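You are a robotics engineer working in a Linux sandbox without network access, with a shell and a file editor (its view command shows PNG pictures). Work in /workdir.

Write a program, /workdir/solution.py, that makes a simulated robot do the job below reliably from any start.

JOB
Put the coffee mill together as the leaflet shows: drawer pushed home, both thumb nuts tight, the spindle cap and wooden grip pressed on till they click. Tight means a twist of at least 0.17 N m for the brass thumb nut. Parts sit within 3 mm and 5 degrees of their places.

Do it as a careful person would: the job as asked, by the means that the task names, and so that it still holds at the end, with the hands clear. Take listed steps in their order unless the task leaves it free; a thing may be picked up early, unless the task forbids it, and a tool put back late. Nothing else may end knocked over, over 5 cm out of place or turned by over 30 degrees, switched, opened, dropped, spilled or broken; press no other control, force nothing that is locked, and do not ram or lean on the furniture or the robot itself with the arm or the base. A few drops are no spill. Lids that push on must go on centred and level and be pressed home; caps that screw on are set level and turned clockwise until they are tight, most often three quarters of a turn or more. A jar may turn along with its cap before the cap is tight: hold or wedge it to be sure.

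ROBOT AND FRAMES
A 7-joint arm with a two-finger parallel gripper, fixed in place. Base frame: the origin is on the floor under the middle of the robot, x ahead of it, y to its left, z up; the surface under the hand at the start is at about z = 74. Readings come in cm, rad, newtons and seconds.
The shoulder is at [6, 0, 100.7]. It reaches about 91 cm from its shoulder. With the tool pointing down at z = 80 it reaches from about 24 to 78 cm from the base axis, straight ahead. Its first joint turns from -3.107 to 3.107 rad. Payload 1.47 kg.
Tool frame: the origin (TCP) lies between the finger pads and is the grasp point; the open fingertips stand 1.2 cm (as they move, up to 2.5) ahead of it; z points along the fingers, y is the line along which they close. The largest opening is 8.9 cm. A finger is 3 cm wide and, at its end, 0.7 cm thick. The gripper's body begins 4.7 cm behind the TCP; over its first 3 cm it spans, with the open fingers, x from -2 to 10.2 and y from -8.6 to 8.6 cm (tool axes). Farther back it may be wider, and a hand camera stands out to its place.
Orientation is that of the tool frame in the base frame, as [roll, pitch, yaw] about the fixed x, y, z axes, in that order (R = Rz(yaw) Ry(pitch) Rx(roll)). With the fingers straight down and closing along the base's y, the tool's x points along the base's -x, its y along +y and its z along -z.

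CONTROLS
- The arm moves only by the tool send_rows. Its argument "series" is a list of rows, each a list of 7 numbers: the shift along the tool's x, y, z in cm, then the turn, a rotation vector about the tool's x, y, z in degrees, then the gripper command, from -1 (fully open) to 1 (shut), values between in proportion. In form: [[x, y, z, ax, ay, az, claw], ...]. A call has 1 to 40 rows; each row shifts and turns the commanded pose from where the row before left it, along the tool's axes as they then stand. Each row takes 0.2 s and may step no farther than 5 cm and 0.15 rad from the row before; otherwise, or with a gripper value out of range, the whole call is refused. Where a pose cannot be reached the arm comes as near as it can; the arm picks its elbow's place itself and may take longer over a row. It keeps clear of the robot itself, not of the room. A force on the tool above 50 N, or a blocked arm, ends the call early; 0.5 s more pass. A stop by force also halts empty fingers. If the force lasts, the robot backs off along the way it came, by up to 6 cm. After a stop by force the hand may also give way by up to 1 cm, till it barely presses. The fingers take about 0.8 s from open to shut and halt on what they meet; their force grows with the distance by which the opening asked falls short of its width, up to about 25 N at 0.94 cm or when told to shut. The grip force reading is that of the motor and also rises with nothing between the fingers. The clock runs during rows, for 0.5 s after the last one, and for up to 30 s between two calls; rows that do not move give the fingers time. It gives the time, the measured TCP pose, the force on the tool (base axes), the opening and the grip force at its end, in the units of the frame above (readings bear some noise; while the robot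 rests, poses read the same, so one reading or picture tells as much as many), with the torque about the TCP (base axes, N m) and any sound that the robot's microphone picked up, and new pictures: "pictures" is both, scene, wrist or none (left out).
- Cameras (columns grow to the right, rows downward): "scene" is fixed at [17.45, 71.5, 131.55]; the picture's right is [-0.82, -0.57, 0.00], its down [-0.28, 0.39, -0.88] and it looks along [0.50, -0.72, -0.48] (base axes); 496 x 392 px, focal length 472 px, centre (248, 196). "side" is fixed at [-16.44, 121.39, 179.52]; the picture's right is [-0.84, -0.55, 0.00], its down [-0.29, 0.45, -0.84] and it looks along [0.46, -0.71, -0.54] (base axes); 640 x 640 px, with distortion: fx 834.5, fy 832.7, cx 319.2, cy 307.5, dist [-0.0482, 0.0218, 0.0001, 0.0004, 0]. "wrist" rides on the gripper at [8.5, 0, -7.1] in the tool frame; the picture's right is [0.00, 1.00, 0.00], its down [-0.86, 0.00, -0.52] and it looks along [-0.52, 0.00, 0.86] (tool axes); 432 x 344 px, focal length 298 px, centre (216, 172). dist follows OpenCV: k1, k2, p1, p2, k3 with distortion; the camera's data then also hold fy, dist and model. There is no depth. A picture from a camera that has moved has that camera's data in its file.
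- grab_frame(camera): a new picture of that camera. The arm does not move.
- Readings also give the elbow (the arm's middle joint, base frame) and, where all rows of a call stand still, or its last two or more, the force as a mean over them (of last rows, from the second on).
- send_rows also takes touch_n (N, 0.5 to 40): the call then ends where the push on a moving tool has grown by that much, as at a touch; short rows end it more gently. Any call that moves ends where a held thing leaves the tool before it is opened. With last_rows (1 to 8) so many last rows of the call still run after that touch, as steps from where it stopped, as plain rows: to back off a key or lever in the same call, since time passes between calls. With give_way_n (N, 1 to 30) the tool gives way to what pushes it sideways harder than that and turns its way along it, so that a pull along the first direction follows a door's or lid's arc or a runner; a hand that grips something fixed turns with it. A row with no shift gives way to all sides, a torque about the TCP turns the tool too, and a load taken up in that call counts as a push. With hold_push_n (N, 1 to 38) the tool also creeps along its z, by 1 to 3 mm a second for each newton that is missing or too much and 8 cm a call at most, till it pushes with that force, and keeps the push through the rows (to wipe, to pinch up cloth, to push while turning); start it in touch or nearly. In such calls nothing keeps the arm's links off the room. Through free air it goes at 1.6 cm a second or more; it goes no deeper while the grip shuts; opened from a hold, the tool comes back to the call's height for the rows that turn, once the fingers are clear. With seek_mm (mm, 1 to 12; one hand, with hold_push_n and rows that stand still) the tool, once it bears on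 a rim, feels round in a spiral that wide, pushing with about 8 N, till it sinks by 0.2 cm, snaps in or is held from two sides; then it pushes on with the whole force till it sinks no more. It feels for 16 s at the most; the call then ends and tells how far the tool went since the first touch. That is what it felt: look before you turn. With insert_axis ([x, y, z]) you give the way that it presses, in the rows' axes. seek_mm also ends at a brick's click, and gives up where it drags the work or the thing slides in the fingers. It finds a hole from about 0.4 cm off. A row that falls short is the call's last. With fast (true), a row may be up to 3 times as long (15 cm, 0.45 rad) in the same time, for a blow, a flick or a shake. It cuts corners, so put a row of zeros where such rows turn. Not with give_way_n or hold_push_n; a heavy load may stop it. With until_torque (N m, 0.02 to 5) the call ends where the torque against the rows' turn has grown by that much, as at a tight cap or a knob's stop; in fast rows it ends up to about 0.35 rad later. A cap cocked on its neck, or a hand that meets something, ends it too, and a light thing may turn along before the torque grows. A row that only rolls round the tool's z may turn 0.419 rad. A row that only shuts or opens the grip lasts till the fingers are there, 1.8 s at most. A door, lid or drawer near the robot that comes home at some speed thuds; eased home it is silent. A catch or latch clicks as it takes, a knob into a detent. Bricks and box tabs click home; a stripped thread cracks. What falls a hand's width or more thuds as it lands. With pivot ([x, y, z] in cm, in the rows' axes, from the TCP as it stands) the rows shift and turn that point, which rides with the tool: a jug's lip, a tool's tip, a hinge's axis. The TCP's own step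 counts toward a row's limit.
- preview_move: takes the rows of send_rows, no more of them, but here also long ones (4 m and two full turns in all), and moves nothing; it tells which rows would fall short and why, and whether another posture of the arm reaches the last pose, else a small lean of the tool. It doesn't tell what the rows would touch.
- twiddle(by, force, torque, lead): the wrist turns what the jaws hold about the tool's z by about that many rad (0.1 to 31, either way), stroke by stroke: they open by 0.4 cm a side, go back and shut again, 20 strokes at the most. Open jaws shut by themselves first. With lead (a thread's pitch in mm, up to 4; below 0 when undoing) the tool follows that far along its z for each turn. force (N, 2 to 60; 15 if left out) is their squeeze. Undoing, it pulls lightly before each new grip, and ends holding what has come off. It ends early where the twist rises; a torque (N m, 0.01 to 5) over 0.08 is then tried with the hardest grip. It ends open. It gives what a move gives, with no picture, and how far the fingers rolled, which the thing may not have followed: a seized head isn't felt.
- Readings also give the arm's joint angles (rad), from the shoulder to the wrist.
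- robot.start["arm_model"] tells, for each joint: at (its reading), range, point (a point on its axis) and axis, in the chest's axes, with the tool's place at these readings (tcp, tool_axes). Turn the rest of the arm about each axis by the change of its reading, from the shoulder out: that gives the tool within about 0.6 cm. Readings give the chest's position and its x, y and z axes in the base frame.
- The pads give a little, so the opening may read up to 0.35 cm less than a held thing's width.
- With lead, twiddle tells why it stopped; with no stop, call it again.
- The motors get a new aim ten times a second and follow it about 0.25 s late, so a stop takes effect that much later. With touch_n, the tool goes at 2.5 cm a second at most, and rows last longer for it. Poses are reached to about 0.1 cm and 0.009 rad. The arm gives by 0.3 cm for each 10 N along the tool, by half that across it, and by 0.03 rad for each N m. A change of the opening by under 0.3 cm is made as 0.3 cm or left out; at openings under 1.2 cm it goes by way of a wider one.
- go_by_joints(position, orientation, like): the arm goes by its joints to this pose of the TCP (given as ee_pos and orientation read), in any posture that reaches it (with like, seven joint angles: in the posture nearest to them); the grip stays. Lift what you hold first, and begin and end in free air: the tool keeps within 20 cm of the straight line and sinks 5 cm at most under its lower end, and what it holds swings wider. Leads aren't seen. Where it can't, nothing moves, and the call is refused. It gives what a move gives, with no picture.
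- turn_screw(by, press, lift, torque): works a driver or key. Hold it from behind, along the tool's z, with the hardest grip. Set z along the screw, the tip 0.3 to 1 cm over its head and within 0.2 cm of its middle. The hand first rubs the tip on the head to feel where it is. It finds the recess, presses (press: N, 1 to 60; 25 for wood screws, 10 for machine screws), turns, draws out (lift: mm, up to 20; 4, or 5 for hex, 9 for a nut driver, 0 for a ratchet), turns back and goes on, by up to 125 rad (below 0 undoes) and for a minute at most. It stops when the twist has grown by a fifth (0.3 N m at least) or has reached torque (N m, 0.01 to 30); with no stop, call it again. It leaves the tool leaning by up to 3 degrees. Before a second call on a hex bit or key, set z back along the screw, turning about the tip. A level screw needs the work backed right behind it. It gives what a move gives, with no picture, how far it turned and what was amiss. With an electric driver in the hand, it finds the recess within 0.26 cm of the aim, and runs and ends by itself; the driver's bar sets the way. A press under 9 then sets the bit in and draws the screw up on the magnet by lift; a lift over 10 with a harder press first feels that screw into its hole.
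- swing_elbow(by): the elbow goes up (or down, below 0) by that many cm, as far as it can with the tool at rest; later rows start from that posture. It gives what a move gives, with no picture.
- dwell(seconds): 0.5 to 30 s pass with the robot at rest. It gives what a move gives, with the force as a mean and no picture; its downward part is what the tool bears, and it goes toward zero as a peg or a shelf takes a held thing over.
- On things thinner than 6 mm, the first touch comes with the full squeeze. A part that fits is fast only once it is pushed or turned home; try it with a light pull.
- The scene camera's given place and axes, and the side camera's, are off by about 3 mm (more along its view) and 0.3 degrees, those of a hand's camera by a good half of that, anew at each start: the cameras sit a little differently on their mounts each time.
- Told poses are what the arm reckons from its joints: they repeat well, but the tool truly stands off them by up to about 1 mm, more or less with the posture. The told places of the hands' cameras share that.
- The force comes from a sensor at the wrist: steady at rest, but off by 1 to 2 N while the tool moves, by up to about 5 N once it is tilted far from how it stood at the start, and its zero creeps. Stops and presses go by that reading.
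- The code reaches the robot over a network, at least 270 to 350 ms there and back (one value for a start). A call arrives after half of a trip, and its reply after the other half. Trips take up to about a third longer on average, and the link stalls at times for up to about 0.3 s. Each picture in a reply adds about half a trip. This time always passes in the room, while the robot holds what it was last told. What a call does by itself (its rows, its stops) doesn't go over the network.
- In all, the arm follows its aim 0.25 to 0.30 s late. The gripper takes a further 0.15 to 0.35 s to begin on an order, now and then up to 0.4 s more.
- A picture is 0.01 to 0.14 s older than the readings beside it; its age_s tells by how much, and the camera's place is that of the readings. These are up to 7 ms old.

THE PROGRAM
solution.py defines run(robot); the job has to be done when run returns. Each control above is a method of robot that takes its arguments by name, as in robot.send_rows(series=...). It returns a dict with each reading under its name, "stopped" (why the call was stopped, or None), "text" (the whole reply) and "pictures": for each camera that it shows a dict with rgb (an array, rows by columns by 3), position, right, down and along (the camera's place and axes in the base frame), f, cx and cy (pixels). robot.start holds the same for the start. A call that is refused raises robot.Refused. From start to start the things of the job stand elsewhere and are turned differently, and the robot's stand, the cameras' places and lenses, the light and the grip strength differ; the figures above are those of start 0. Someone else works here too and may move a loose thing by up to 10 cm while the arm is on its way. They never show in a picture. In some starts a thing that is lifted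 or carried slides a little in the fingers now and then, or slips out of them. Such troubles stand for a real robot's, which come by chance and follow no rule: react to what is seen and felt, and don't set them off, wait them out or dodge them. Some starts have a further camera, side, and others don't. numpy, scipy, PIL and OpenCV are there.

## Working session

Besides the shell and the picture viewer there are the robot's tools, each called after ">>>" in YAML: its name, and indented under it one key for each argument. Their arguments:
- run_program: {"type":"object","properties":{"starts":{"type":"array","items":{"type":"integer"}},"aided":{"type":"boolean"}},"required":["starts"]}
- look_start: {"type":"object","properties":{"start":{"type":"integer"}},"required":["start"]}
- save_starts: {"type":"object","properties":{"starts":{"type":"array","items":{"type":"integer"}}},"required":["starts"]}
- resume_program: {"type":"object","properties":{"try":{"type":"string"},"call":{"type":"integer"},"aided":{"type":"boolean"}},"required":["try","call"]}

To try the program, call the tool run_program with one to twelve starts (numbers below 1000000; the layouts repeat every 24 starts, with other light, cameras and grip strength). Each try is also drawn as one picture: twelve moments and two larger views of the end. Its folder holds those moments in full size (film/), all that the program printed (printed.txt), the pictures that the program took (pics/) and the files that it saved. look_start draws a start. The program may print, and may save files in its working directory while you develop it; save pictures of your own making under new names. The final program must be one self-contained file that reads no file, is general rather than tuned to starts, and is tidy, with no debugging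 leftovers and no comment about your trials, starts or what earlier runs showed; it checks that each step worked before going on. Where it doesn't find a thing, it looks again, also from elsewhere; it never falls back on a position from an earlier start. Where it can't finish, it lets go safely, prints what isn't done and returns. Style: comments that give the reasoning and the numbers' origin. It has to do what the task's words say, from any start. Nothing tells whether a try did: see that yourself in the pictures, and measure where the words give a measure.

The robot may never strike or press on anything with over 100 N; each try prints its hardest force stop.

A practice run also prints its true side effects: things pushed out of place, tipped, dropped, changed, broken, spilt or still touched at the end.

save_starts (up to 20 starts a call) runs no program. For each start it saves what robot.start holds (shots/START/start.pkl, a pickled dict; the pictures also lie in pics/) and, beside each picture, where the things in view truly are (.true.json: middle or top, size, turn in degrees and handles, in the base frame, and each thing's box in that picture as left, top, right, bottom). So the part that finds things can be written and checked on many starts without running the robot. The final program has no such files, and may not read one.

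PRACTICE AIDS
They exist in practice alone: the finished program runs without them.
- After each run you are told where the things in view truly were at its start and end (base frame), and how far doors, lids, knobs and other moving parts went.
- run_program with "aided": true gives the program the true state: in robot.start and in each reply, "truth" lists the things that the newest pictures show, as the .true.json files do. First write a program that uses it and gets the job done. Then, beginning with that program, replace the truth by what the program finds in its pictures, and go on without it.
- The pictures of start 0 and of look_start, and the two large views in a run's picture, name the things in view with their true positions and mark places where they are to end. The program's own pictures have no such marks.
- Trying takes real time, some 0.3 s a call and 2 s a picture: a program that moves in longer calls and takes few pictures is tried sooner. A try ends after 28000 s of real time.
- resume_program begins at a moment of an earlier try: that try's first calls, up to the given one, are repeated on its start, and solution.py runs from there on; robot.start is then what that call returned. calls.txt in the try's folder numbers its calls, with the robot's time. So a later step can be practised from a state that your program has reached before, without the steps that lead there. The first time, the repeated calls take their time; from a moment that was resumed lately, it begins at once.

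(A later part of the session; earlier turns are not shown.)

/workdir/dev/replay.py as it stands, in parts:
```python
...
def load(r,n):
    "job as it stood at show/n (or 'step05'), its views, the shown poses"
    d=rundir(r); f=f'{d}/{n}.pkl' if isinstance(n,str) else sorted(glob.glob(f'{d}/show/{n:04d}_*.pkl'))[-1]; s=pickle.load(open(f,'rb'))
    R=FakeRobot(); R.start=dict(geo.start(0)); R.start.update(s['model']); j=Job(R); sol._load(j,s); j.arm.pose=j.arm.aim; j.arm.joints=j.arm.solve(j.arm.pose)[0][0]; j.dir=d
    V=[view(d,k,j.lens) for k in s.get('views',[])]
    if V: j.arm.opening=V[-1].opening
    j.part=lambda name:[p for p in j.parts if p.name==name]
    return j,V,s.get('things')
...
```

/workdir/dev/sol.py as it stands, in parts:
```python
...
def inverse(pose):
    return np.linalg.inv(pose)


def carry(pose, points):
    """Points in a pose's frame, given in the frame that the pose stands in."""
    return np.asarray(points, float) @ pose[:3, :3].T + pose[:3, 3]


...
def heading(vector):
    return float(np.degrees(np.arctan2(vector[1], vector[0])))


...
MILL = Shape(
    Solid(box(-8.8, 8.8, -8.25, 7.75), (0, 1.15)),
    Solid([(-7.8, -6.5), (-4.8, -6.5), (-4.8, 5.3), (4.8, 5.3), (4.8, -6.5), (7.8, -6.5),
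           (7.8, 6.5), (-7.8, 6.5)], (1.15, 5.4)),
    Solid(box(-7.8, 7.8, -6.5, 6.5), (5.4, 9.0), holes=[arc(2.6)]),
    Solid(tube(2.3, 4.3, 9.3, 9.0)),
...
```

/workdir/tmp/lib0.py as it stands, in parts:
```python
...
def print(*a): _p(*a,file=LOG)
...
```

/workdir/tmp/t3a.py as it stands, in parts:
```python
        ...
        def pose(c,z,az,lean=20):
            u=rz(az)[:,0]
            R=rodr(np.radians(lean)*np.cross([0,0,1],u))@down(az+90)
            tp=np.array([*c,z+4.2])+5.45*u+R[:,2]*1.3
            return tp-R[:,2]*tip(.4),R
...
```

```bash
cd /workdir && cat src/i_handle.py; cat dev/wrap.py
```

```text
# ---------------------------------------------------------------- handling things

TOUCH = 4.0                     # N; the force reading wanders by 1 to 2 N while the tool moves
LIFT = 3.0                      # frees a part from the boards' pegs and from the spindle's holder


class Handler(Scout):
    """Takes parts, sets them down, and shifts the mill."""

    def push(self, goal, step=0.1, force=TOUCH):
        """Move till something is met.  A stop may be mere noise, so a second push has to confirm it."""
        for attempt in range(5):
            start = self.arm.pose
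            if self.move(goal, step=step, touch_n=force):
                return True
            if attempt and length(self.arm.pose[:3, 3] - start[:3, 3]) < 0.08:
                break
            step = min(step, 0.15)
        return length(self.arm.pose[:3, 3] - goal[:3, 3]) < 0.08

    def take(self, part, grasp, start, views, lift):
        """Close the fingers on a part, lift it, and look how it sits in them."""
        arm, part.pose = self.arm, start
        arm.grip(grasp.opening)
        self.travel(backed(start @ grasp.tool, HOVER))
        view, others = self.look(), self.things(part)
        before, seen = score(part, views, others), len(view.outline(part, others)) > 30
        lean = 3 if part.shape.size > 2.5 else 0.3
        fit(part, views + [view], others, (0.3, 0.3, 0.2, lean, lean, 3 if part.spins else 0.001), start, reaches=(3, 2, 1.5))
        LOG("take", part.name, round(before, 2), round(score(part, [view], others), 2), seen, part.middle - carry(start, part.shape.middle))  #D
        SHOW("take_" + part.name, [view], [part], others)  #D
        if seen and score(part, [view], others) < 0.4 * before:
            raise Trouble(f"the {part.name} is no longer where it was seen")
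        tool = part.pose @ grasp.tool
        if not (self.push(backed(tool, 1.2), 0.5) and self.push(tool, 0.2)) and length(arm.pose[:3, 3] - tool[:3, 3]) > 0.25:
            self.move(backed(arm.aim, HOVER))
            self.barred.append(tool)
            self.review(part)
            raise Trouble(f"the fingers met something on their way to the {part.name}")
        arm.grip(0)
        LOG("grip", arm.opening, grasp.width, (inverse(tool) @ arm.pose)[:3, 3])  #D
        if abs(arm.opening - grasp.width) > 0.35:
            width = arm.opening
            part.phantoms += [part.middle] * (width < 0.25)
            self.release(max(grasp.opening, width + 0.6))
            if width > grasp.width:
                self.barred.append(tool)
            raise Trouble(f"the fingers closed to {width:.1f} cm on the {part.name}, not to {grasp.width:.1f}")
        # The pads centre the part between them; along them it stays where it was.
        self.held, self.grasp, self.gauged, part.seat = part, grasp, True, None
        self.hold = shift(*(inverse(arm.pose) @ tool)[:3, 3] * [1, 0, 1]) @ inverse(grasp.tool)
        if not self.push(raised(arm.aim, lift), 0.5, 12):
            self.release()
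            raise Trouble(f"the {part.name} is caught on something")
        view = self.look()      # so far its place is equally unsure in all directions
        self.gauge(view, np.cross(part.middle - view.camera[:3, 3], view.tool[:3, 1]))
        sunk = (carry(start, part.shape.skin) + lift)[:, 2].min() - carry(part.pose, part.shape.skin)[:, 2].min()
        if sunk > 0.7:          # it may still be on its peg
            self.push(raised(arm.aim, sunk * Z), 0.5, 12)

    def gauge(self, view, way=Z, threaded=False):
        """Find how the held part sits between the pads.  It can only slide along them and swing round
        the line on which they close.  One picture can't tell a shift along its line of sight, so the `way`
        in which the part may be a little off is given.  A long slide is sought the way that it would fall."""
        part, tool, others = self.held, view.tool, self.things()
        pinch = carry(self.grasp.tool, (finger_reach(self.grasp.width) - 0.6) * Z)

        def axes(way):
            across = unit(np.cross(tool[:3, 1], way))
            return np.transpose([across, tool[:3, 1], np.cross(across, tool[:3, 1])])

        def refined(pose, way, slide, swing):
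            guess = Thing(part.shape, pose)
            fit(guess, [view], others, (0.001, 0.1, slide, rock, swing, rock), axes(way), reaches, True, pinch)
            return *evidence(guess, [view], others, True), guess.pose

        # The pads hold a small part, and the crank's hub, truer than a picture can tell.
        start, reaches = tool @ self.hold, (3, 2, 1.5)
        rock, swing = (1, 1.5) if part.shape.size > 2.5 and part.shape is not CRANK else (0.001, 0.4)
        if part.shape is HOPPER:        # the pads roll on its curved wall
            rock, reaches = 3, (7, 5, 3, 2, 1.5)
            start = max((refined(turn(tool[:3, 0], roll, carry(start, pinch)) @ start, way, 0.15, 2)
                         for roll in range(-9, 10, 3)), key=first)[2]
        shown, total, kept = refined(start, way, 0.15, swing)
        across, _, down = axes(Z).T
        offsets = lattice(3.5, 0.12, across, down)
        bias = 0.12 * np.sqrt(2 * np.abs(offsets @ across) + 0.15 * np.abs(offsets @ down))
        rough = []
        for swing in () if threaded else range(-100, 101, 4):
            swung = turn(tool[:3, 1], swing, carry(start, pinch)) @ start
            scores = view.sweep(part.shape, swung, offsets, True) - bias - 0.001 * abs(swing)
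            rough.append((scores.max(), swing, shift(*offsets[scores.argmax()]) @ swung))
        # Some edge of the room always fits a part of which little shows, so then a slide has to be clearly better.
        found, margin = [(shown / total, kept)], np.interp(total, (500, 1000), (0.12, 0.06))
        for _, swing, guess in sorted(rough, key=first)[-4:]:
            shown, own, guess = refined(guess, Z, 0.3, 3)
            found.append((shown / max(own, 0.8 * total) - margin - 0.003 * min(abs(swing), 40), guess))
        worth, pose = max(found, key=first)
        change = inverse(tool) @ pose @ inverse(self.hold)  #D
        LOG("gauge", part.name, round(total), [round(f[0], 2) for f in found], carry(pose, pinch) - carry(tool @ self.hold, pinch), np.degrees(rotation_vector(change)), self.arm.opening)  #D
        self.hold, part.pose, self.gauged = inverse(tool) @ pose, pose, worth > 0.2
        SHOW("gauge_" + part.name, [view], [part], others, True)  #D

    def release(self, opening=None):
        """Open the fingers and draw them straight back."""
        self.held = None
        self.arm.grip(opening or self.grasp.opening)
        self.move(backed(self.arm.aim, 1.5), step=0.5)
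        self.move(backed(self.arm.aim, HOVER - 1.5))

    def rests(self, part, reserved):
        """Poses in which a part could be let go over a free spot of the table, each with a cost.  Upright is
        best.  A round part that has to lie is so turned that a hand leaning by 55 degrees gets at its top."""
        spots = np.c_[GRID[::4, ::4].reshape(-1, 2), np.full(GRID[::4, ::4, 0].size, TABLE + 0.5)]
        away = length((spots - self.arm.shoulder)[:, :2])
        spots = spots[(away > (34 if tilt_of(part.pose) < 30 else 44)) & (away < 58) & (spots[:, 0] > 37)]
        room = clearance(dots(spots)[:, None], self.things(part) + reserved, False, part.shape.radius + 6)
        spot = spots[np.argmax(8 * room - length(spots - part.middle) + 30 * (length((spots - part.middle)[:, :2]) > 4))]
        yaws, drops = np.arange(0, 360, 20), (0, 0.4, 0.9)
        ways = [(turn(Z, yaw), drop, 6 * drop) for yaw in (yaws if part.spins else [0]) for drop in drops
                if part.shape is not SPINDLE]
        if part.spins:          # it falls flat when it is let go
            ways += [(turn(Z, yaw) @ turn(axis, lean), 0, 12 + abs(lean) / 3)
                     for yaw in yaws for axis in (X, Y) for lean in (-65, -35, 35, 65)]
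        else:
            planner, hands = self.planner(part), np.array([shift(*spot + 2.7 * Z) @ hand_down(yaw + 180, 55) for yaw in yaws])
            retake = planner.awkwardness(hands) + planner.crowding(ways_in(hands), 4) + planner.stretching(ways_in(hands))
            ways += [(turn(Z, yaws[k]) @ turn(Y, lean), drop, min(retake[k], 30) + 6 + 6 * drop + 10 * part.moves)
                     for k in np.argsort(retake)[:6] for lean in (part.lies, 90)[:1 + (part.lies < 70)] for drop in drops]
        poses, costs = [], []
        for attitude, drop, cost in ways:
            for pose in part.alike(attitude @ shift(*-part.shape.middle)):
                poses.append(shift(*spot[:2], TABLE + drop - carry(pose, part.shape.skin)[:, 2].min()) @ pose)
                costs.append(cost)
        return np.array(poses), np.array(costs, float)

    def put_down(self, reserved=()):
        """Set the held part down on a free spot."""
        part = self.held
        grasp = Grasp(inverse(self.hold), self.grasp.width, self.grasp.opening)
        poses, costs = self.rests(part, list(reserved))
        planner = self.planner()
        for drop in (0, 0.6, 1.5):      # the fingers may reach lower than the part
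            tools = raised(poses, drop * Z) @ grasp.tool
            cost, number = planner.cheapest(grasp, tools, costs + planner.awkwardness(tools), LIFT * Z)
            if np.isfinite(cost):
                break
        else:
            raise Trouble(f"there is no place to put the {part.name} down")
        LOG("put_down", part.name, carry(poses[number], part.shape.middle), round(tilt_of(poses[number])), drop, round(cost, 1))  #D
        self.travel(raised(tools[number], (LIFT + (1 if self.gauged else 1.5 * part.shape.size)) * Z))
        self.gauge(self.look())
        tool = raised(poses[number], drop * Z) @ inverse(self.hold)
        if angle_between(tool[:3, 2], self.arm.pose[:3, 2]) > 10:   # it has swung on the way; better let it topple
            tool = raised(self.arm.aim, (TABLE + drop - carry(part.pose, part.shape.skin)[:, 2].min()) * Z)
        if self.push(raised(tool, 0.7 * Z), 0.4):
            self.push(raised(tool, -0.5 * Z), 0.15)
        self.release()

    def set_aside(self, part, views, reserved=(), lift=LIFT * Z):
        plan = self.planner(part).carrying(part, lift, *self.rests(part, list(reserved)), LIFT * Z, 90)
        if plan is None:
            return self.rake(part)
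        self.take(part, *plan[:2], views, lift)
        self.put_down(reserved)
        part.moves += 1

    def plan_rake(self, part, opening, tools, costs):
        """The best of some hand poses for drawing a part 4 cm along the table: its cost, the pose and the way."""
        skin, planner = carry(part.pose, part.shape.skin), self.planner(part)
        costs = costs + planner.awkwardness(tools) + planner.crowding(ways_in(tools), opening)
        costs += Planner(self.arm, [part]).crowding(ways_in(tools)[:, 0 if opening else 1:], opening)
        tools, costs = tools[best := np.argsort(costs)[:600]], costs[best]
        costs += planner.stretching(ways_in(tools))
        tools, costs = tools[best := np.argsort(costs)[:12]], costs[best]
        inward = 4 * unit((self.arm.shoulder - part.middle) * [1, 1, 0])
        ways = np.array([carry(turn(Z, angle), inward) for angle in range(0, 360, 15)])
        paths = np.array([[raised(tool, share * way) for share in (0, 0.5, 1)] for way in ways for tool in tools])
        costs = costs + (planner.crowding(paths, opening) + planner.stretching(paths)).reshape(len(ways), -1)
        costs += 0.5 * np.maximum(0, length((part.middle + ways - self.arm.shoulder)[:, :2]) - 70)[:, None]
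        obstacles = [thing for thing in planner.things if thing not in self.boards or skin[:, 2].min() < TABLE + 0.4]
        for share in (0.15, 0.4, 0.7, 1):   # the part had better not run into anything
            swept = dots((skin + share * ways[:, None] + 0.2 * Z).reshape(-1, 3)).reshape(len(ways), -1, 4)
            costs -= 3 * clearance(swept, obstacles, False, 1.5)[:, None]
        costs += np.random.default_rng(part.moves).random(costs.shape)      # a second try goes another way
        way, tool = np.unravel_index(costs.argmin(), costs.shape)
        return costs.min(), opening, tools[tool], ways[way]

    def rake(self, part):
        """No proper grasp gets at a part, so it is drawn to where there is more room: nipped
        anyhow or, if the fingers can't get round it, with their shut tips set on its top."""
        skin, outward = carry(part.pose, part.shape.skin), heading(part.middle - self.arm.shoulder)
        top = skin[skin[:, 2] > skin[:, 2].max() - 0.15].mean(0)
        attitudes = np.array([hand_down(outward + yaw, lean) for lean in range(0, 70, 10) for yaw in range(0, 360, 10)])
        tips = np.concatenate([shift(*point) @ attitudes @ shift(x, 0, depth)
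                               for point in (part.middle, [*top[:2], (top[2] + skin[:, 2].min()) / 2])
                               for x in np.linspace(-1, 1, 7) for depth in (0.3, 0.6, 0.9, 1.2)])
        tips = tips[tips[:, 2, 3] - 1.5 * np.abs(tips[:, 2, 0]) > TABLE + 0.1]
        surface = carry(part.pose, part.shape.edges[0][:, 0])
        holds = nip_depths(tips, surface[np.random.default_rng(0).permutation(len(surface))[:400]])
        nips, risks = backed(tips, finger_reach(3))[holds > 0.25], 20 * np.maximum(0, 0.9 - holds[holds > 0.25])
        plans = [self.plan_rake(part, opening, nips, risks) for opening in (3.8, 5.5, WIDEST) if len(nips)]
        plans.append(self.plan_rake(part, 0, backed(shift(*top) @ attitudes[:108], finger_reach(0)), 20))
        cost, opening, tool, way = min(plans, key=first)
        LOG("rake", part.name, [round(plan[0], 1) for plan in plans], opening, tool[:3, 3], round(angle_between(tool[:3, 2], -Z)), way, nip_depths(backed(tool, -2.5)[None], surface), self.arm.solve(tool)[0])  #D
        if np.isinf(cost):
            raise Trouble(f"the fingers can't get at the {part.name}")
        part.moves += 1
        self.arm.grip(opening)
        self.travel(backed(tool, HOVER))
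        if opening:
            self.push(tool, 0.3)
            self.arm.grip(0)
            LOG("nipped", self.arm.opening, self.arm.force, self.arm.joints)  #D
            self.push(raised(self.arm.aim, way), 0.3, 8)
            LOG("drawn", self.arm.opening, self.arm.force, self.arm.joints)  #D
        elif not self.push(backed(tool, -0.5), 0.2):
            self.move(raised(self.arm.aim, way), step=0.2, hold_push_n=4)
        self.arm.grip(opening)
        self.move(backed(self.arm.aim, HOVER))
        part.pose = raised(part.pose, way if opening else way / 2)

    def ways_for_mill(self, home, stuck):
        """The best way to slide the mill home: aside from its neighbours, to a spot where it can
        turn, round, and into place.  Gives the way's poses and the parts that are in it."""
        start = np.r_[self.mill.pose[:2, 3], heading(self.mill.pose[:3, 0])]
        end = np.r_[home[:2, 3], start[2] + wrap(heading(home[:3, 0]) - start[2])]
        corners = np.array([[start, start + aside, [*via, start[2]], [*via, end[2]], end] for aside in lattice(3, 1.5)
                            for via in end[:2] + list(itertools.product((3, 0, -3, -6, -9, -12, -15), (0, -2, 2)))])
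        ways = np.concatenate([np.linspace(corners[:, leg], corners[:, leg + 1], count, axis=1)
                               for leg, count in enumerate((3, 8, 13, 6))], 1)
        costs = 0.1 * length(np.diff(corners[..., :2], axis=1)).sum(1)
        cos, sin = np.cos(np.radians(ways[..., 2:])), np.sin(np.radians(ways[..., 2:]))
        blocked = {}
        for thing in self.things(self.mill):
            points = carry(thing.pose, thing.shape.skin)
            points = points[length(points[:, :2] - (start + end)[:2] / 2) < 36]
            if not len(points):
                continue
            x, y = (points[::len(points) // 90 + 1, k] - ways[..., k, None] for k in (0, 1))
            gaps = np.maximum(np.abs(x * cos + y * sin) - 8.8, np.abs(y * cos - x * sin + 0.25) - 8.0).min(-1)
            if thing in self.parts:     # at the end it must leave the fingers room, and the drawer its lane
                lane = np.maximum(np.abs(x * cos + y * sin) - 8, np.abs(y * cos - x * sin + 16) - 9)[:, -1].min(-1)
                blocked[thing] = (gaps.min(1) < np.minimum(1.0, gaps[:, 0] - 0.15)) | (gaps[:, -1] < 1.8) | (lane < 0)
                costs += blocked[thing] * (40 if thing in stuck else 4)
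            else:
                costs += 6 * np.maximum(0, np.minimum(0.8, gaps[:, 0]) - gaps.min(1))
        best = costs.argmin()
        LOG("mill way", corners[best].round(1).tolist(), round(costs[best], 1), [part.name for part in blocked if blocked[part][best]])  #D
        way = [start]
        for corner in corners[best, 1:]:    # the mill twists in the fingers, so it is looked at every 3 cm or 15 degrees
            way += list(np.linspace(way[-1], corner, 1 + int(np.ceil(np.abs((corner - way[-1]) / (3, 3, 15)).max() - 0.1)))[1:])
        return ([shift(x, y, TABLE) @ turn(Z, yaw) for x, y, yaw in way if abs(yaw - start[2]) < 125],
                [part for part in blocked if blocked[part][best]])

    def drag_mill(self, way):
        """Clamp the wall between the mill's well and its front or back, and slide the mill along."""
        arm, planner = self.arm, self.planner(self.mill)
        clamps = np.array([shift(0, side * 4.2, 10.35) @ hand_down(yaw) for side in (1, -1) for yaw in (0, 180)])
        tools = np.array(way) @ clamps[:, None]
        joints, reached = arm.solve(tools)
        wrist = np.unwrap(joints[:, 6].reshape(len(clamps), -1))
        costs = np.abs(wrist).max(1) + planner.crowding(tools, 5.8) + 10 * ~reached.reshape(len(clamps), -1).all(1)
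        clamp = clamps[costs.argmin()]
        arm.grip(5.8)
        self.travel(backed(self.mill.pose @ clamp, HOVER))
        if not (self.refit_mill([self.look()]) and self.push(self.mill.pose @ clamp, 0.4)):
            self.move(backed(arm.aim, HOVER))
            raise Trouble("the fingers did not get into the mill's well")
        arm.grip(0)
        LOG("clamp", arm.opening)  #D
        for goal in way[1:] + way[-1:]:
            grasp = inverse(self.mill.pose) @ arm.aim
            went = arm.glide(goal @ grasp, step=1.0, degrees=5)
            self.place_mill(arm.pose @ inverse(grasp))
            self.mill.pose = shift(*self.mill.pose[:2, 3], TABLE) @ turn(Z, heading(self.mill.pose[:3, 0]))
            found = self.search_mill([view := self.look()], 1.8, 18)
            if not (found and went) or angle_between((self.mill.pose @ clamp)[:3, 0], arm.pose[:3, 0]) > 23:
                break           # twisted any farther, the wall would lever the fingers open
            SHOW("drag", [view], [self.mill], self.things())  #D
            LOG("drag", self.mill.pose[:2, 3] - goal[:2, 3], round(wrap(heading(self.mill.pose[:3, 0]) - heading(goal[:3, 0]))), "lag", np.degrees(rotation_vector(inverse(self.mill.pose @ clamp) @ arm.pose))[2].round(), arm.opening, arm.force)  #D
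        arm.glide(self.mill.pose @ clamp, step=0.5, degrees=5, touch_n=10)      # take the twist out of the grip
        self.release(6.0)

    def bring_mill(self):
        """Slide the mill to where the arm reaches all round it: between the boards,
        50 cm from the shoulder, with the drawer's opening toward the robot."""
        home = shift(self.arm.shoulder[0] + 50, np.mean([board.middle[1] for board in self.boards]), TABLE) @ turn(Z, -90)
        stuck = []
        for _ in range(14):
            try:
                way, blockers = self.ways_for_mill(home, stuck)
                blockers = [part for part in blockers if part not in stuck]
                if blockers:
                    stuck.append(part := blockers[0])
                    lane = [Thing(DRAWER, home @ shift(0, -y)) for y in (16, 22)]
                    self.set_aside(part, self.find(part), [Thing(MILL, pose) for pose in (*way, home)] + lane)
                    stuck.pop()
                elif length(self.mill.pose[:3, 3] - home[:3, 3]) > 2.2 or angle_between(self.mill.pose[:3, 0], home[:3, 0]) > 8:
                    self.drag_mill(way)
                    self.check_mill()
                    stuck = []
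                else:
                    return
            except Trouble as trouble:
                self.recover(trouble)
        raise Trouble("the mill could not be brought within reach")

    def let_go(self):
        """Set the held part down: on a free spot if one will do, and else on whatever is below it."""
        try:
            self.put_down()
        except Trouble:
            if not self.held:
                raise
            self.push(raised(self.arm.aim, (TABLE - self.arm.aim[2, 3]) * Z), 0.3)
            self.release()

    def recover(self, trouble):
        """Get back to empty fingers in free air, with the mill's place known."""
        print("Trying again:", trouble)
        LOG("TROUBLE", trouble)  #D
        for remedy in [self.let_go] * bool(self.held) + [self.check_mill]:
            try:
                remedy()
            except Trouble as again:
                print("Trying again:", again)
                LOG("TROUBLE", again)  #D


# ======== dev wrapper
import pickle, time, traceback, os, sys
np.set_printoptions(precision=2, suppress=True, linewidth=200, legacy="1.25")
_log = None; _state = dict(t=0, n=0, pic=0, truth=[], job=None)
_NAMES = {'mill': 'coffee mill', 'burr': 'ring burr', 'spindle': 'mill spindle', 'spring': 'coil spring', 'collar': 'spring collar', 'hopper': 'bean hopper', 'pillar': 'brass pillar', 'lid': 'hopper lid', 'bridge': 'iron bridge', 'bush': 'bearing bush', 'wheel': 'setting wheel', 'washer': 'fibre washer', 'crank': 'crank handle', 'drawer': 'mill drawer', 'nut': 'brass thumb nut', 'cap': 'spindle cap', 'grip': 'wooden grip'}
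def LOG(*a):
    if _log: print(f"{_state['t']:6.1f} #{_state['n']}", *a, file=_log)
def _draw(view, things, others, held):
    k = 2; im = cv2.resize((255 * (view.rgb[..., ::-1] / 255.) ** .7).astype(np.uint8), None, fx=k, fy=k, interpolation=cv2.INTER_CUBIC)
    for i, t in enumerate(things):
        if t.pose is None: continue
        n = view.outline(t, [x for x in others if x is not t], held and i == 0)
        pts, _, miss, _ = view.match(t, n, 2)
        for p, m in zip(view.project(pts)[0], miss): cv2.circle(im, tuple(np.int32(((p + .5) * k - .5) * 8)), 7, (0, 255, 0) if abs(m) < 1 else (0, 0, 255), -1, 16, 3)
    return im
def SHOW(name, views, things, others, held=False):
    if not _log: return
    os.makedirs('show', exist_ok=True)
    cv2.imwrite(f"show/{_state['n']:04d}_{name}.jpg", np.hstack([_draw(v, things, others, held) for v in views[:3]]), [cv2.IMWRITE_JPEG_QUALITY, 85])
    _save(f"show/{_state['n']:04d}_{name}.pkl", views=[v.number for v in views], things=[t.pose for t in things])
    for t in things:
        true = [x for x in _state['truth'] if x['name'] == _NAMES.get(getattr(t, 'name', name.split('_')[-1] if t.shape is not MILL else 'mill'))]
        if true and t.pose is not None and t.shape is not MILL:
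            x = min(true, key=lambda x: length(x['centre'] - t.middle))
            LOG('      true', x['name'], x['centre'], 'tilt', x['tilt'], 'yaw', x['yaw'], 'mine-true', t.middle - x['centre'], 'tilt', round(tilt_of(t.pose), 1))
def _save(path, **more):
    j = _state['job']
    pickle.dump(dict(n=_state['n'], error=j.lens.error, mount=j.lens.mount, tint=j.lens.table_tint, boards=[b.pose for b in j.boards], mill=j.mill.pose, others=[(None if o.shape is LEAFLET else o.shape.solids[0].loops[0], o.pose) for o in j.others],
        parts=[(p.pose, p.seat, p.last) for p in j.parts], held=j.held and j.parts.index(j.held), hold=j.hold, grasp=j.grasp and vars(j.grasp), claw=j.arm.claw, aim=j.arm.aim, model=_state['model'], **more), open(path, 'wb'))
def _load(j, d):
    j.lens.error, j.lens.mount, j.lens.table_tint = d['error'], d['mount'], d['tint']
    j.boards = [Thing(s, p) for s, p in zip((LEFT_BOARD, RIGHT_BOARD), d['boards'])]; j.mill.pose = d['mill']
    j.others = [Thing(LEAFLET if o is None else Shape(Solid(o, (0, 4))), p) for o, p in d['others']]
    for p, v in zip(j.parts, d['parts']): p.pose, p.seat, p.last = v
    j.held = None if d['held'] is None else j.parts[d['held']]; j.hold = d['hold']; j.grasp = d['grasp'] and Grasp(**d['grasp']); j.arm.claw, j.arm.aim = d['claw'], d['aim']
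def END(job):
    cap = job.mounted("cap"); g = Thing(CAP, job.mill.pose @ cap.seat); views = job.look_at(g, 4)
    job.refit_mill(views); w = fit(g, views, job.things(cap), (0.4, 0.4, 0.3, 2, 2, 0.001))
    LOG('END cap off', round(w, 2), carry(inverse(job.mill.pose @ cap.seat), g.middle) - CAP.middle)
    LOG('END truth', *[(x['name'][-6:], x['centre'], x['tilt'], x['yaw']) for x in _state['truth'] if x['name'] in ('crank handle', 'mill spindle', 'coffee mill', 'setting wheel', 'fibre washer', 'spindle cap')])
def CHECKPOINT(job, steps):
    LOG('=====', steps[0].name, 'cpu', round(time.process_time())); _save(f'step{len(STEPS) - len(steps):02d}.pkl', step=len(STEPS) - len(steps))
class _Robot:
    def __init__(s, robot): s.r, s.start, s.Refused = robot, dict(robot.start), robot.Refused
    def __getattr__(s, name):
        def call(**k):
            _state['n'] += 1
            try: o = getattr(s.r, name)(**k)
            except s.Refused as e: _state['n'] -= 1; LOG('REFUSED', name, e); raise
            _state['t'] = o.get('t', _state['t'])
            if name == 'grab_frame': _state['truth'] = o.get('truth', [])
            odd = [l for l in o['text'].split('\n') if not l.startswith(('stopped', 't:', 'ee_', 'orient', 'contact', 'moment', 'opening', 'gripper_f', 'joint', 'elbow', 'chest', 'mean force', 'stops so far'))]
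            if name != 'grab_frame' and (odd or o['stopped'] and 'as much as was asked' not in o['stopped']): LOG('   !', name, (o['stopped'] or '')[:90], odd, 'open', o['opening'])
            return o
        return call
_look = Scout.look
def _looking(self):
    v = _look(self); v.number = _state['n']; os.makedirs('views', exist_ok=True)
    pickle.dump(dict(png=cv2.imencode('.png', v.rgb)[1], told=v.told, f=v.focal, centre=v.centre, opening=v.opening, truth=_state['truth']), open(f'views/{v.number:04d}.pkl', 'wb')); return v
Scout.look = _looking
_init = Scout.__init__
def _initing(self, robot): _state['job'] = self; _init(self, robot)
Scout.__init__ = _initing
_run = run
def run(robot):
    global _log
    _log = open('log.txt', 'w', buffering=1); robot = _Robot(robot)
    try:
        if robot.start['t'] > 5:
            d = pickle.load(open(open('/workdir/dev/resume.txt').read().strip(), 'rb')); robot.start.update(d['model']); _state['n'] = d['n']; _state['model'] = d['model']
            robot.start['pictures'] = dict(wrist=dict(position=[0, 0, 0], right=X, down=Y, along=Z))
            job = Job(robot); _load(job, d); steps = STEPS[d['step']:]
            try:
                while steps: CHECKPOINT(job, steps); job.do(steps[0]); steps.pop(0)
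                job.right_spindle(); job.aim_crank()
            except Trouble as t: print('Stopped', t)
            job.withdraw()
        else:
            _state['model'] = {k: robot.start[k] for k in ('arm_model', 'chest position', 'chest axes')}
            _run(robot)
    except Exception:
        LOG(traceback.format_exc()); print('CRASH', traceback.format_exc()[-600:])
    LOG('END cpu', round(time.process_time()))
```

```bash
cd /workdir && grep -n "drag\|mill way\|! \|clamp" runs/044_start247/log.txt | head -70 | cut -c1-220; grep -h " drag " runs/044_*/log.txt | awk '{print $NF, $(NF-1), $(NF-2)}' | tr -d '[]' | awk '{f=sqrt($2*$2+$3*$3); if (f>m) m=f; s+=f; n++; if (f>15) c++} END {print m, s/n, n, c}'
```

```text
28:  94.6 #59 mill way [[70.8, -9.7, -176.8], [70.8, -9.7, -176.8], [53.0, -10.9, -176.8], [53.0, -10.9, -90.0], [56.0, -10.9, -90.0]] 2.1 []
32: 106.3 #64 clamp 4.92
35: 107.8 #66 drag [ 0.42 -0.08] -1 lag 0.0 4.92 [9.5 1.  0.4]
50: 141.5 #87 mill way [[64.8, -10.1, -177.0], [64.8, -10.1, -177.0], [53.0, -10.9, -177.0], [53.0, -10.9, -90.0], [56.0, -10.9, -90.0]] 1.5 []
54: 153.8 #92 clamp 4.92
63: 167.9 #103 mill way [[62.1, -10.4, -177.9], [62.1, -10.4, -177.9], [53.0, -10.9, -177.9], [53.0, -10.9, -90.0], [56.0, -10.9, -90.0]] 1.2 []
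67: 179.6 #108 clamp 4.92
70: 181.3 #110 drag [ 0.57 -0.16] -1 lag 0.0 4.92 [ 8.7 -0.1  0.4]
73: 183.6 #112 drag [-0.08  0.02] 0 lag 0.0 4.92 [8.4 0.3 0.5]
76: 185.7 #114 drag [ 0.05 -0.02] 0 lag 0.0 4.92 [ 9.9 -0.6 -5.5]
79: 187.8 #116 drag [-0.24 -0.01] -8 lag -7.0 5.16 [ 2.5  0.1 -2.1]
82: 190.5 #118 drag [-0.35  0.19] -9 lag -17.0 5.64 [-0.7  0.  -4.6]
91: 208.6 #129 mill way [[52.8, -10.7, -141.4], [52.8, -10.7, -141.4], [53.0, -10.9, -141.4], [53.0, -10.9, -90.0], [56.0, -10.9, -90.0]] 0.3 []
95: 220.7 #134 clamp 4.92
98: 222.2 #136 drag [-0.03 -0.01] -8 lag -6.0 5.12 [-2.3 -0.1  0.1]
101: 224.7 #138 drag [-0.18  0.4 ] -9 lag -16.0 5.52 [0.3 1.8 0.2]
104: 227.2 #140 drag [-0.31 -0.09] -7 lag -22.0 6.04 [-3.5  1.6  0.2]
113: 244.7 #151 mill way [[52.9, -11.0, -94.0], [52.9, -11.0, -94.0], [56.0, -10.9, -94.0], [56.0, -10.9, -90.0], [56.0, -10.9, -90.0]] 0.3 []
117: 257.5 #157 clamp 4.92
118: 259.2 #158    ! send_rows stopped in row 4: the force on the tool passed its limit at 50 N (the readings are from af [] open 4.92
126: 272.4 #168 mill way [[53.4, -11.0, -94.2], [53.4, -11.0, -94.2], [56.0, -10.9, -94.2], [56.0, -10.9, -90.0], [56.0, -10.9, -90.0]] 0.3 []
130: 286.0 #174 clamp 4.92
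131: 287.6 #175    ! send_rows stopped in row 3: the force on the tool passed its limit at 50 N (the readings are from af [] open 4.92
139: 300.7 #185 mill way [[53.8, -10.9, -94.4], [53.8, -10.9, -94.4], [56.0, -10.9, -94.4], [56.0, -10.9, -90.0], [56.0, -10.9, -90.0]] 0.2 []
606:1086.6 #587    ! send_rows stopped in row 6: the torque grew by the amount asked; the commanded pose is now the measu [] open 2.36
610:1094.2 #592    ! send_rows stopped in row 3: the torque grew by the amount asked; the commanded pose is now the measu [] open 2.36
685:1282.8 #683    ! send_rows stopped in row 6: the torque grew by the amount asked; the commanded pose is now the measu [] open 2.36
693:1305.2 #693    ! send_rows stopped in row 3: the torque grew by the amount asked; the commanded pose is now the measu [] open 2.36
697:1312.6 #698    ! send_rows stopped in row 4: the torque grew by the amount asked; the commanded pose is now the measu [] open 2.4
931:1699.4 #905    ! send_rows  ['heard: snap'] open 0.0
978:1799.8 #955    ! send_rows  ['heard: snap'] open 0.0
14.3178 5.83794 108 
```

```bash
cd /workdir && export OMP_NUM_THREADS=1 OPENBLAS_NUM_THREADS=1 && sed -n 28,66p runs/044_start247/log.txt | cut -c1-200; sed -n 113,140p runs/044_start247/log.txt | cut -c1-250; ls runs/044_start247/show | head -30 | tr '\n' ' '; ls runs/044_start247/film; cat dev/replay.py
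```

```text
  94.6 #59 mill way [[70.8, -9.7, -176.8], [70.8, -9.7, -176.8], [53.0, -10.9, -176.8], [53.0, -10.9, -90.0], [56.0, -10.9, -90.0]] 2.1 []
  98.0 #60 route [ 70.99 -13.85  90.35] 1
  99.7 #62 mill 0.68 moved [-0.    0.01] -0.0
 104.1 #63    glide 15 miss [-0.02  0.   -0.07] [ 0.21  0.11 -0.09] after jump [-0.03 -0.04 -0.03]
 106.3 #64 clamp 4.92
 107.8 #65    glide 3 miss [ 0.33  0.03 -0.06] [-0.04  0.52  0.93]
 107.8 #66 mill 0.7 moved [-0.07 -0.11] 0.1
 107.8 #66 drag [ 0.42 -0.08] -1 lag 0.0 4.92 [9.5 1.  0.4]
 110.2 #67    glide 4 miss [ 0.32 -0.   -0.11] [-0.1   0.8   1.12]
 110.2 #68 mill 0.38 moved [-0.54 -0.06] -0.6
 115.3 #71    glide 4 miss [ 0.03 -0.03  0.1 ] [ 0.    0.11 -0.  ]
 116.8 #72    glide 2 miss [-0.04 -0.03  0.14] [-0.11  0.17 -0.  ]
 116.8 #72 route [66.16 -9.77 97.99] 1
 121.5 #75 route [61.33 -2.95 95.88] 1
 125.1 #77 mill 0.31 moved [0.09 0.01] 1.3
 125.1 #77 route [ 57.9    2.97 103.18] 1
 127.2 #79 route [ 68.93  -9.76 107.6 ] 1
 130.7 #81 route [ 58.02 -22.7  103.18] 1
 134.4 #83 mill 0.68 moved [-0.6  0. ] 1.0
 134.4 #83 route [ 63.97 -14.68  97.24] 1
 137.7 #85 route [69.36 -8.09 97.24] 1
 141.5 #87 mill 0.78 moved [ 0.01 -0.04] -0.1
 141.5 #87 mill way [[64.8, -10.1, -177.0], [64.8, -10.1, -177.0], [53.0, -10.9, -177.0], [53.0, -10.9, -90.0], [56.0, -10.9, -90.0]] 1.5 []
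 143.9 #88 route [ 65.01 -14.31  90.35] 1
 146.3 #90 mill 0.7 moved [0.01 0.01] 0.3
 151.6 #91    glide 15 miss [-0.06 -0.02 -0.01] [-0.09 -0.29  0.3 ] after jump [ 0.06  0.06 -0.  ]
 153.8 #92 clamp 4.92
 155.3 #93    glide 3 miss [ 0.36  0.01 -0.04] [-0.21  0.46  0.88]
 155.3 #94 mill 0.4 moved [-0.1  -0.18] -0.5
 157.0 #95    glide 1 miss [-0.17  0.01 -0.02] [-0.09  0.11 -0.06]
 160.1 #97    glide 3 miss [-0.01 -0.02  0.11] [-0.21  0.11 -0.06]
 161.3 #98    glide 2 miss [-0.07 -0.03 -0.05] [-0.09  0.   -0.06]
 161.3 #98 route [66.94 -8.34 97.24] 1
 164.6 #101 route [ 63.79 -17.93  95.88] 1
 167.9 #103 mill 0.75 moved [-0.21 -0.11] -0.0
 167.9 #103 mill way [[62.1, -10.4, -177.9], [62.1, -10.4, -177.9], [53.0, -10.9, -177.9], [53.0, -10.9, -90.0], [56.0, -10.9, -90.0]] 1.2 []
 170.3 #104 route [ 62.29 -14.63  90.35] 1
 172.9 #106 mill 0.71 moved [ 0.05 -0.  ] 0.3
 177.6 #107    glide 16 miss [ 0.03  0.01 -0.09] [ 0.38 -0.11  0.26] after jump [-0.03  0.03  0.02]
 244.7 #151 mill way [[52.9, -11.0, -94.0], [52.9, -11.0, -94.0], [56.0, -10.9, -94.0], [56.0, -10.9, -90.0], [56.0, -10.9, -90.0]] 0.3 []
 247.1 #152 route [ 48.74 -10.74  90.35] 1
 250.8 #155 mill 0.64 moved [ 0.02 -0.03] 0.1
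 255.5 #156    glide 16 miss [ 0.01  0.03 -0.13] [-0.21  0.   -0.14] after jump [-0.03  0.03  0.05]
 257.5 #157 clamp 4.92
 259.2 #158    ! send_rows stopped in row 4: the force on the tool passed its limit at 50 N (the readings are from af [] open 4.92
 259.2 #159 mill 0.69 moved [-0.07  0.02] -0.0
 260.9 #160    glide 1 miss [ 0.19 -0.03 -0.15] [-0.44 -0.   -0.04]
 264.5 #162    glide 4 miss [-0.07 -0.04  0.03] [-0.26 -0.   -0.04]
 265.8 #163    glide 2 miss [-0.09 -0.05 -0.  ] [-0.26 -0.   -0.04]
 265.8 #163 route [ 52.38 -15.85  97.24] 1
 269.0 #166 route [ 61.16 -10.93  95.88] 1
 272.4 #168 mill 0.71 moved [-0.03  0.03] 0.1
 272.4 #168 mill way [[53.4, -11.0, -94.2], [53.4, -11.0, -94.2], [56.0, -10.9, -94.2], [56.0, -10.9, -90.0], [56.0, -10.9, -90.0]] 0.3 []
 275.1 #169 route [ 49.21 -10.68  90.35] 1
 279.1 #172 mill 0.65 moved [ 0.02 -0.  ] -0.1
 283.8 #173    glide 16 miss [ 0.02 -0.01 -0.08] [-0.09 -0.11 -0.08] after jump [ 0.03 -0.01  0.02]
 286.0 #174 clamp 4.92
 287.6 #175    ! send_rows stopped in row 3: the force on the tool passed its limit at 50 N (the readings are from af [] open 4.92
 287.6 #176 mill 0.62 moved [-0.07  0.02] 0.3
 289.3 #177    glide 1 miss [ 0.15 -0.04 -0.15] [-0.49 -0.    0.15]
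 292.8 #179    glide 3 miss [-0.12 -0.04  0.04] [-0.32  0.11  0.15]
 294.1 #180    glide 2 miss [-0.06  0.01 -0.  ] [-0.44  0.11  0.15]
 294.1 #180 route [ 52.79 -15.79  97.24] 1
 297.3 #183 route [ 61.57 -10.88  95.88] 1
 300.7 #185 mill 0.71 moved [-0.03  0.02] -0.1
 300.7 #185 mill way [[53.8, -10.9, -94.4], [53.8, -10.9, -94.4], [56.0, -10.9, -94.4], [56.0, -10.9, -90.0], [56.0, -10.9, -90.0]] 0.2 []
 300.7 #185 ===== drawer cpu 22
0059_mill.jpg 0059_mill.pkl 0066_drag.jpg 0066_drag.pkl 0110_drag.jpg 0110_drag.pkl 0112_drag.jpg 0112_drag.pkl 0114_drag.jpg 0114_drag.pkl 0116_drag.jpg 0116_drag.pkl 0118_drag.jpg 0118_drag.pkl 0136_drag.jpg 0136_drag.pkl 0138_drag.jpg 0138_drag.pkl 0140_drag.jpg 0140_drag.pkl 0190_confirm_drawer.jpg 0190_confirm_drawer.pkl 0193_take_drawer.jpg 0193_take_drawer.pkl 0198_gauge_drawer.jpg 0198_gauge_drawer.pkl 0204_gauge_drawer.jpg 0204_gauge_drawer.pkl 0218_examine_drawer.jpg 0218_examine_drawer.pkl 00_0s.png
01_49s.png
02_110s.png
03_180s.png
04_284s.png
05_445s.png
06_688s.png
07_847s.png
08_1051s.png
09_1296s.png
10_1599s.png
11_1878s.png
import sys,glob,pickle; sys.path.insert(0,'/workdir/dev'); sys.path.insert(0,'/workdir/tmp')
import sol; from sol import *
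import geo; from geo import tile
class FakeRobot:
    class Refused(Exception): pass
def rundir(r):
    return sorted(glob.glob(f'/workdir/runs/*{r}'))[-1]
def view(d,n,lens):
    v=pickle.load(open(f'{d}/views/{n:04d}.pkl','rb'))
    w=View(dict(rgb=cv2.imdecode(v['png'],1),position=v['told'][:3,3],right=v['told'][:3,0],down=v['told'][:3,1],along=v['told'][:3,2],f=v['f'],cx=v['centre'][0]+.5,cy=v['centre'][1]+.5),lens,v['opening'])
    w.number=n; w.truth=v['truth']; return w
def load(r,n):
    "job as it stood at show/n (or 'step05'), its views, the shown poses"
    d=rundir(r); f=f'{d}/{n}.pkl' if isinstance(n,str) else sorted(glob.glob(f'{d}/show/{n:04d}_*.pkl'))[-1]; s=pickle.load(open(f,'rb'))
    R=FakeRobot(); R.start=dict(geo.start(0)); R.start.update(s['model']); j=Job(R); sol._load(j,s); j.arm.pose=j.arm.aim; j.arm.joints=j.arm.solve(j.arm.pose)[0][0]; j.dir=d
    V=[view(d,k,j.lens) for k in s.get('views',[])]
    if V: j.arm.opening=V[-1].opening
    j.part=lambda name:[p for p in j.parts if p.name==name]
    return j,V,s.get('things')
def draw(views,things,others=(),held=False,k=2):
    return [cv2.resize(sol._draw(v,things,list(others),held),None,fx=k/2,fy=k/2,interpolation=cv2.INTER_CUBIC) for v in views]
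sol._log=sys.stdout; sol.SHOW=lambda *a,**k:None
import resource,atexit; atexit.register(lambda:print('peak MB',resource.getrusage(0).ru_maxrss//1024))
```

View /workdir/runs/044_start247/film.png

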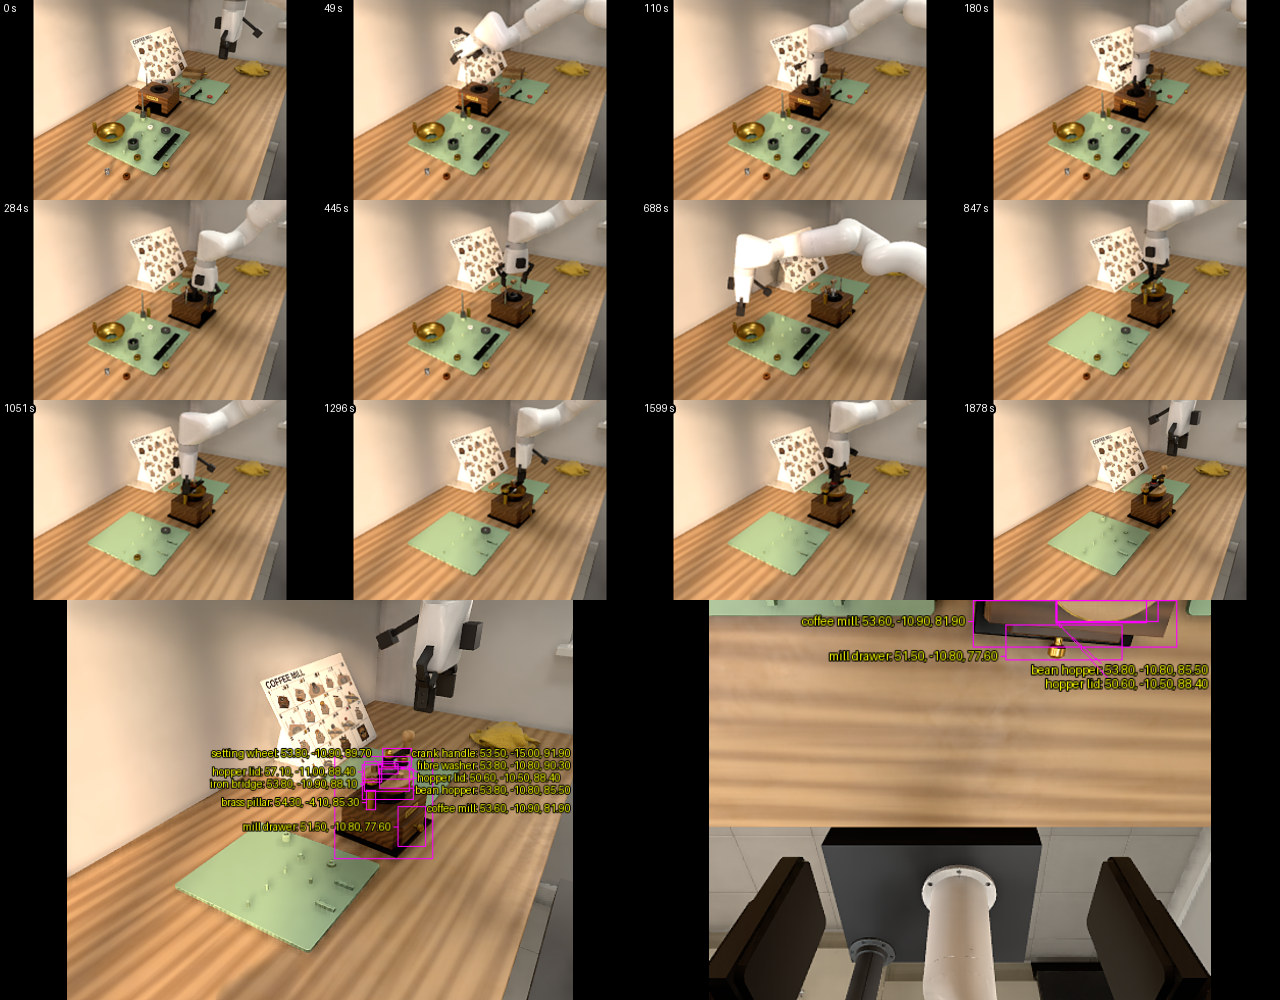

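```bash
cd /workdir && export OMP_NUM_THREADS=1 OPENBLAS_NUM_THREADS=1 && cat > tmp/t9.py <<'E'
import sys; sys.path.insert(0,'/workdir/dev')
from replay import *
j,V,T=load('044_start247','step00')
for b in j.boards:
    print(carry(b.pose,b.shape.bounds), heading(b.pose[:3,0]))
    p=carry(inverse(j.mill.pose),carry(b.pose,b.shape.skin)); 
    g=np.maximum(np.abs(p[:,0])-8.8,np.abs(p[:,1]+.25)-8); print('gap',g.min(),p[g.argmin()])
print(j.mill.pose[:3,3],heading(j.mill.pose[:3,0]), MILL.bounds)
for p in j.parts: print(p.name,p.middle, carry(inverse(j.mill.pose),p.middle))
E
python tmp/t9.py; grep -n "mill way" runs/044_start*/log.txt | awk -F: '{a[$1]=$0} END {for (k in a) print a[k]}' | cut -c1-200
```

```text
[[47.92  2.61 74.  ]
 [78.91 29.62 76.2 ]] 0.014248532255927355
gap 4.368299365357714 [-13.17  -6.35   0.02]
[[ 47.97 -51.4   74.  ]
 [ 78.96 -24.38  75.85]] 0.02395707517038002
gap 3.8572487794387023 [12.66 11.18  0.78]
[ 53.8  -10.94  74.  ] -94.37680138444598 [[-8.8  -8.25  0.  ]
 [ 8.8   7.75 15.9 ]]
hopper [72.29 22.92 76.89] [-35.17  15.85   2.89]
bridge [51.   16.09 75.99] [-26.73  -4.86   1.99]
crank [ 59.05 -28.17  76.4 ] [16.78  6.55  2.4 ]
lid [ 67.28 -31.11  76.06] [19.08 14.98  2.06]
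lid [ 75.09 -31.08  76.01] [18.46 22.77  2.01]
drawer [ 70.16 -51.14  77.16] [38.84 19.38  3.16]
washer [ 52.01 -28.93  75.71] [18.07 -0.41  1.71]
wheel [56.47  8.12 75.83] [-19.21   1.2    1.83]
burr [62.18 22.11 76.06] [-33.59   5.83   2.06]
spindle [69.5   5.6  81.51] [-17.69  14.39   7.51]
collar [62.98  9.63 75.78] [-21.2    7.58   1.78]
spring [61.91 36.46 75.04] [-47.87   4.46   1.04]
pillar [69.41  1.42 76.23] [-13.51  14.62   2.23]
pillar [81.61 22.42 76.26] [-35.38  25.18   2.26]
bush [55.26 34.69 74.65] [-45.61  -2.03   0.65]
nut [46.95 24.01 74.76] [-34.33  -9.5    0.76]
nut [56.97 26.6  75.52] [-37.67   0.29   1.52]
cap [ 47.14 -40.32  74.94] [29.81 -4.4   0.94]
grip [ 66.67 -40.56  76.23] [28.55 15.09  2.23]
peak MB 93
runs/044_start241/log.txt:202: 401.4 #251 mill way [[56.0, -1.2, -87.0], [56.0, -1.2, -87.0], [56.0, -1.0, -87.0], [56.0, -1.0, -90.0], [56.0, -1.0, -90.0]] 0.0 []
runs/044_start240/log.txt:53: 137.1 #83 mill way [[56.0, -10.9, -90.7], [56.0, -10.9, -90.7], [56.0, -11.0, -90.7], [56.0, -11.0, -90.0], [56.0, -11.0, -90.0]] 0.0 []
runs/044_start248/log.txt:67: 150.1 #99 mill way [[55.9, -16.2, -90.5], [55.9, -16.2, -90.5], [56.0, -16.2, -90.5], [56.0, -16.2, -90.0], [56.0, -16.2, -90.0]] 0.0 []
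runs/044_start247/log.txt:139: 300.7 #185 mill way [[53.8, -10.9, -94.4], [53.8, -10.9, -94.4], [56.0, -10.9, -94.4], [56.0, -10.9, -90.0], [56.0, -10.9, -90.0]] 0.2 []
runs/044_start246/log.txt:59: 127.3 #84 mill way [[55.9, -16.4, -84.9], [55.9, -16.4, -84.9], [56.0, -15.9, -84.9], [56.0, -15.9, -90.0], [56.0, -15.9, -90.0]] 0.0 []
runs/044_start245/log.txt:100: 232.8 #135 mill way [[55.9, -1.3, -91.5], [55.9, -1.3, -91.5], [56.0, -1.0, -91.5], [56.0, -1.0, -90.0], [56.0, -1.0, -90.0]] 0.0 []
runs/044_start244/log.txt:71: 167.2 #103 mill way [[55.6, -16.3, -98.0], [55.6, -16.3, -98.0], [56.0, -16.0, -98.0], [56.0, -16.0, -90.0], [56.0, -16.0, -90.0]] 0.0 []
runs/044_start243/log.txt:147: 289.6 #179 mill way [[56.0, -5.8, -86.4], [56.0, -5.8, -86.4], [56.0, -6.0, -86.4], [56.0, -6.0, -90.0], [56.0, -6.0, -90.0]] 0.0 []
runs/044_start251/log.txt:186: 376.0 #238 mill way [[55.9, -5.9, -86.3], [55.9, -5.9, -86.3], [56.0, -6.0, -86.3], [56.0, -6.0, -90.0], [56.0, -6.0, -90.0]] 0.0 []
runs/044_start210/log.txt:110: 209.1 #123 mill way [[56.0, -16.1, -92.4], [56.0, -16.1, -92.4], [56.0, -16.0, -92.4], [56.0, -16.0, -90.0], [56.0, -16.0, -90.0]] 0.0 []
runs/044_start249/log.txt:81: 170.9 #108 mill way [[55.9, -11.7, -95.5], [55.9, -11.7, -95.5], [56.0, -11.5, -95.5], [56.0, -11.5, -90.0], [56.0, -11.5, -90.0]] 0.0 []
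runs/044_start242/log.txt:56: 137.9 #83 mill way [[56.0, -5.9, -89.7], [56.0, -5.9, -89.7], [56.0, -5.9, -89.7], [56.0, -5.9, -90.0], [56.0, -5.9, -90.0]] 0.0 []
```

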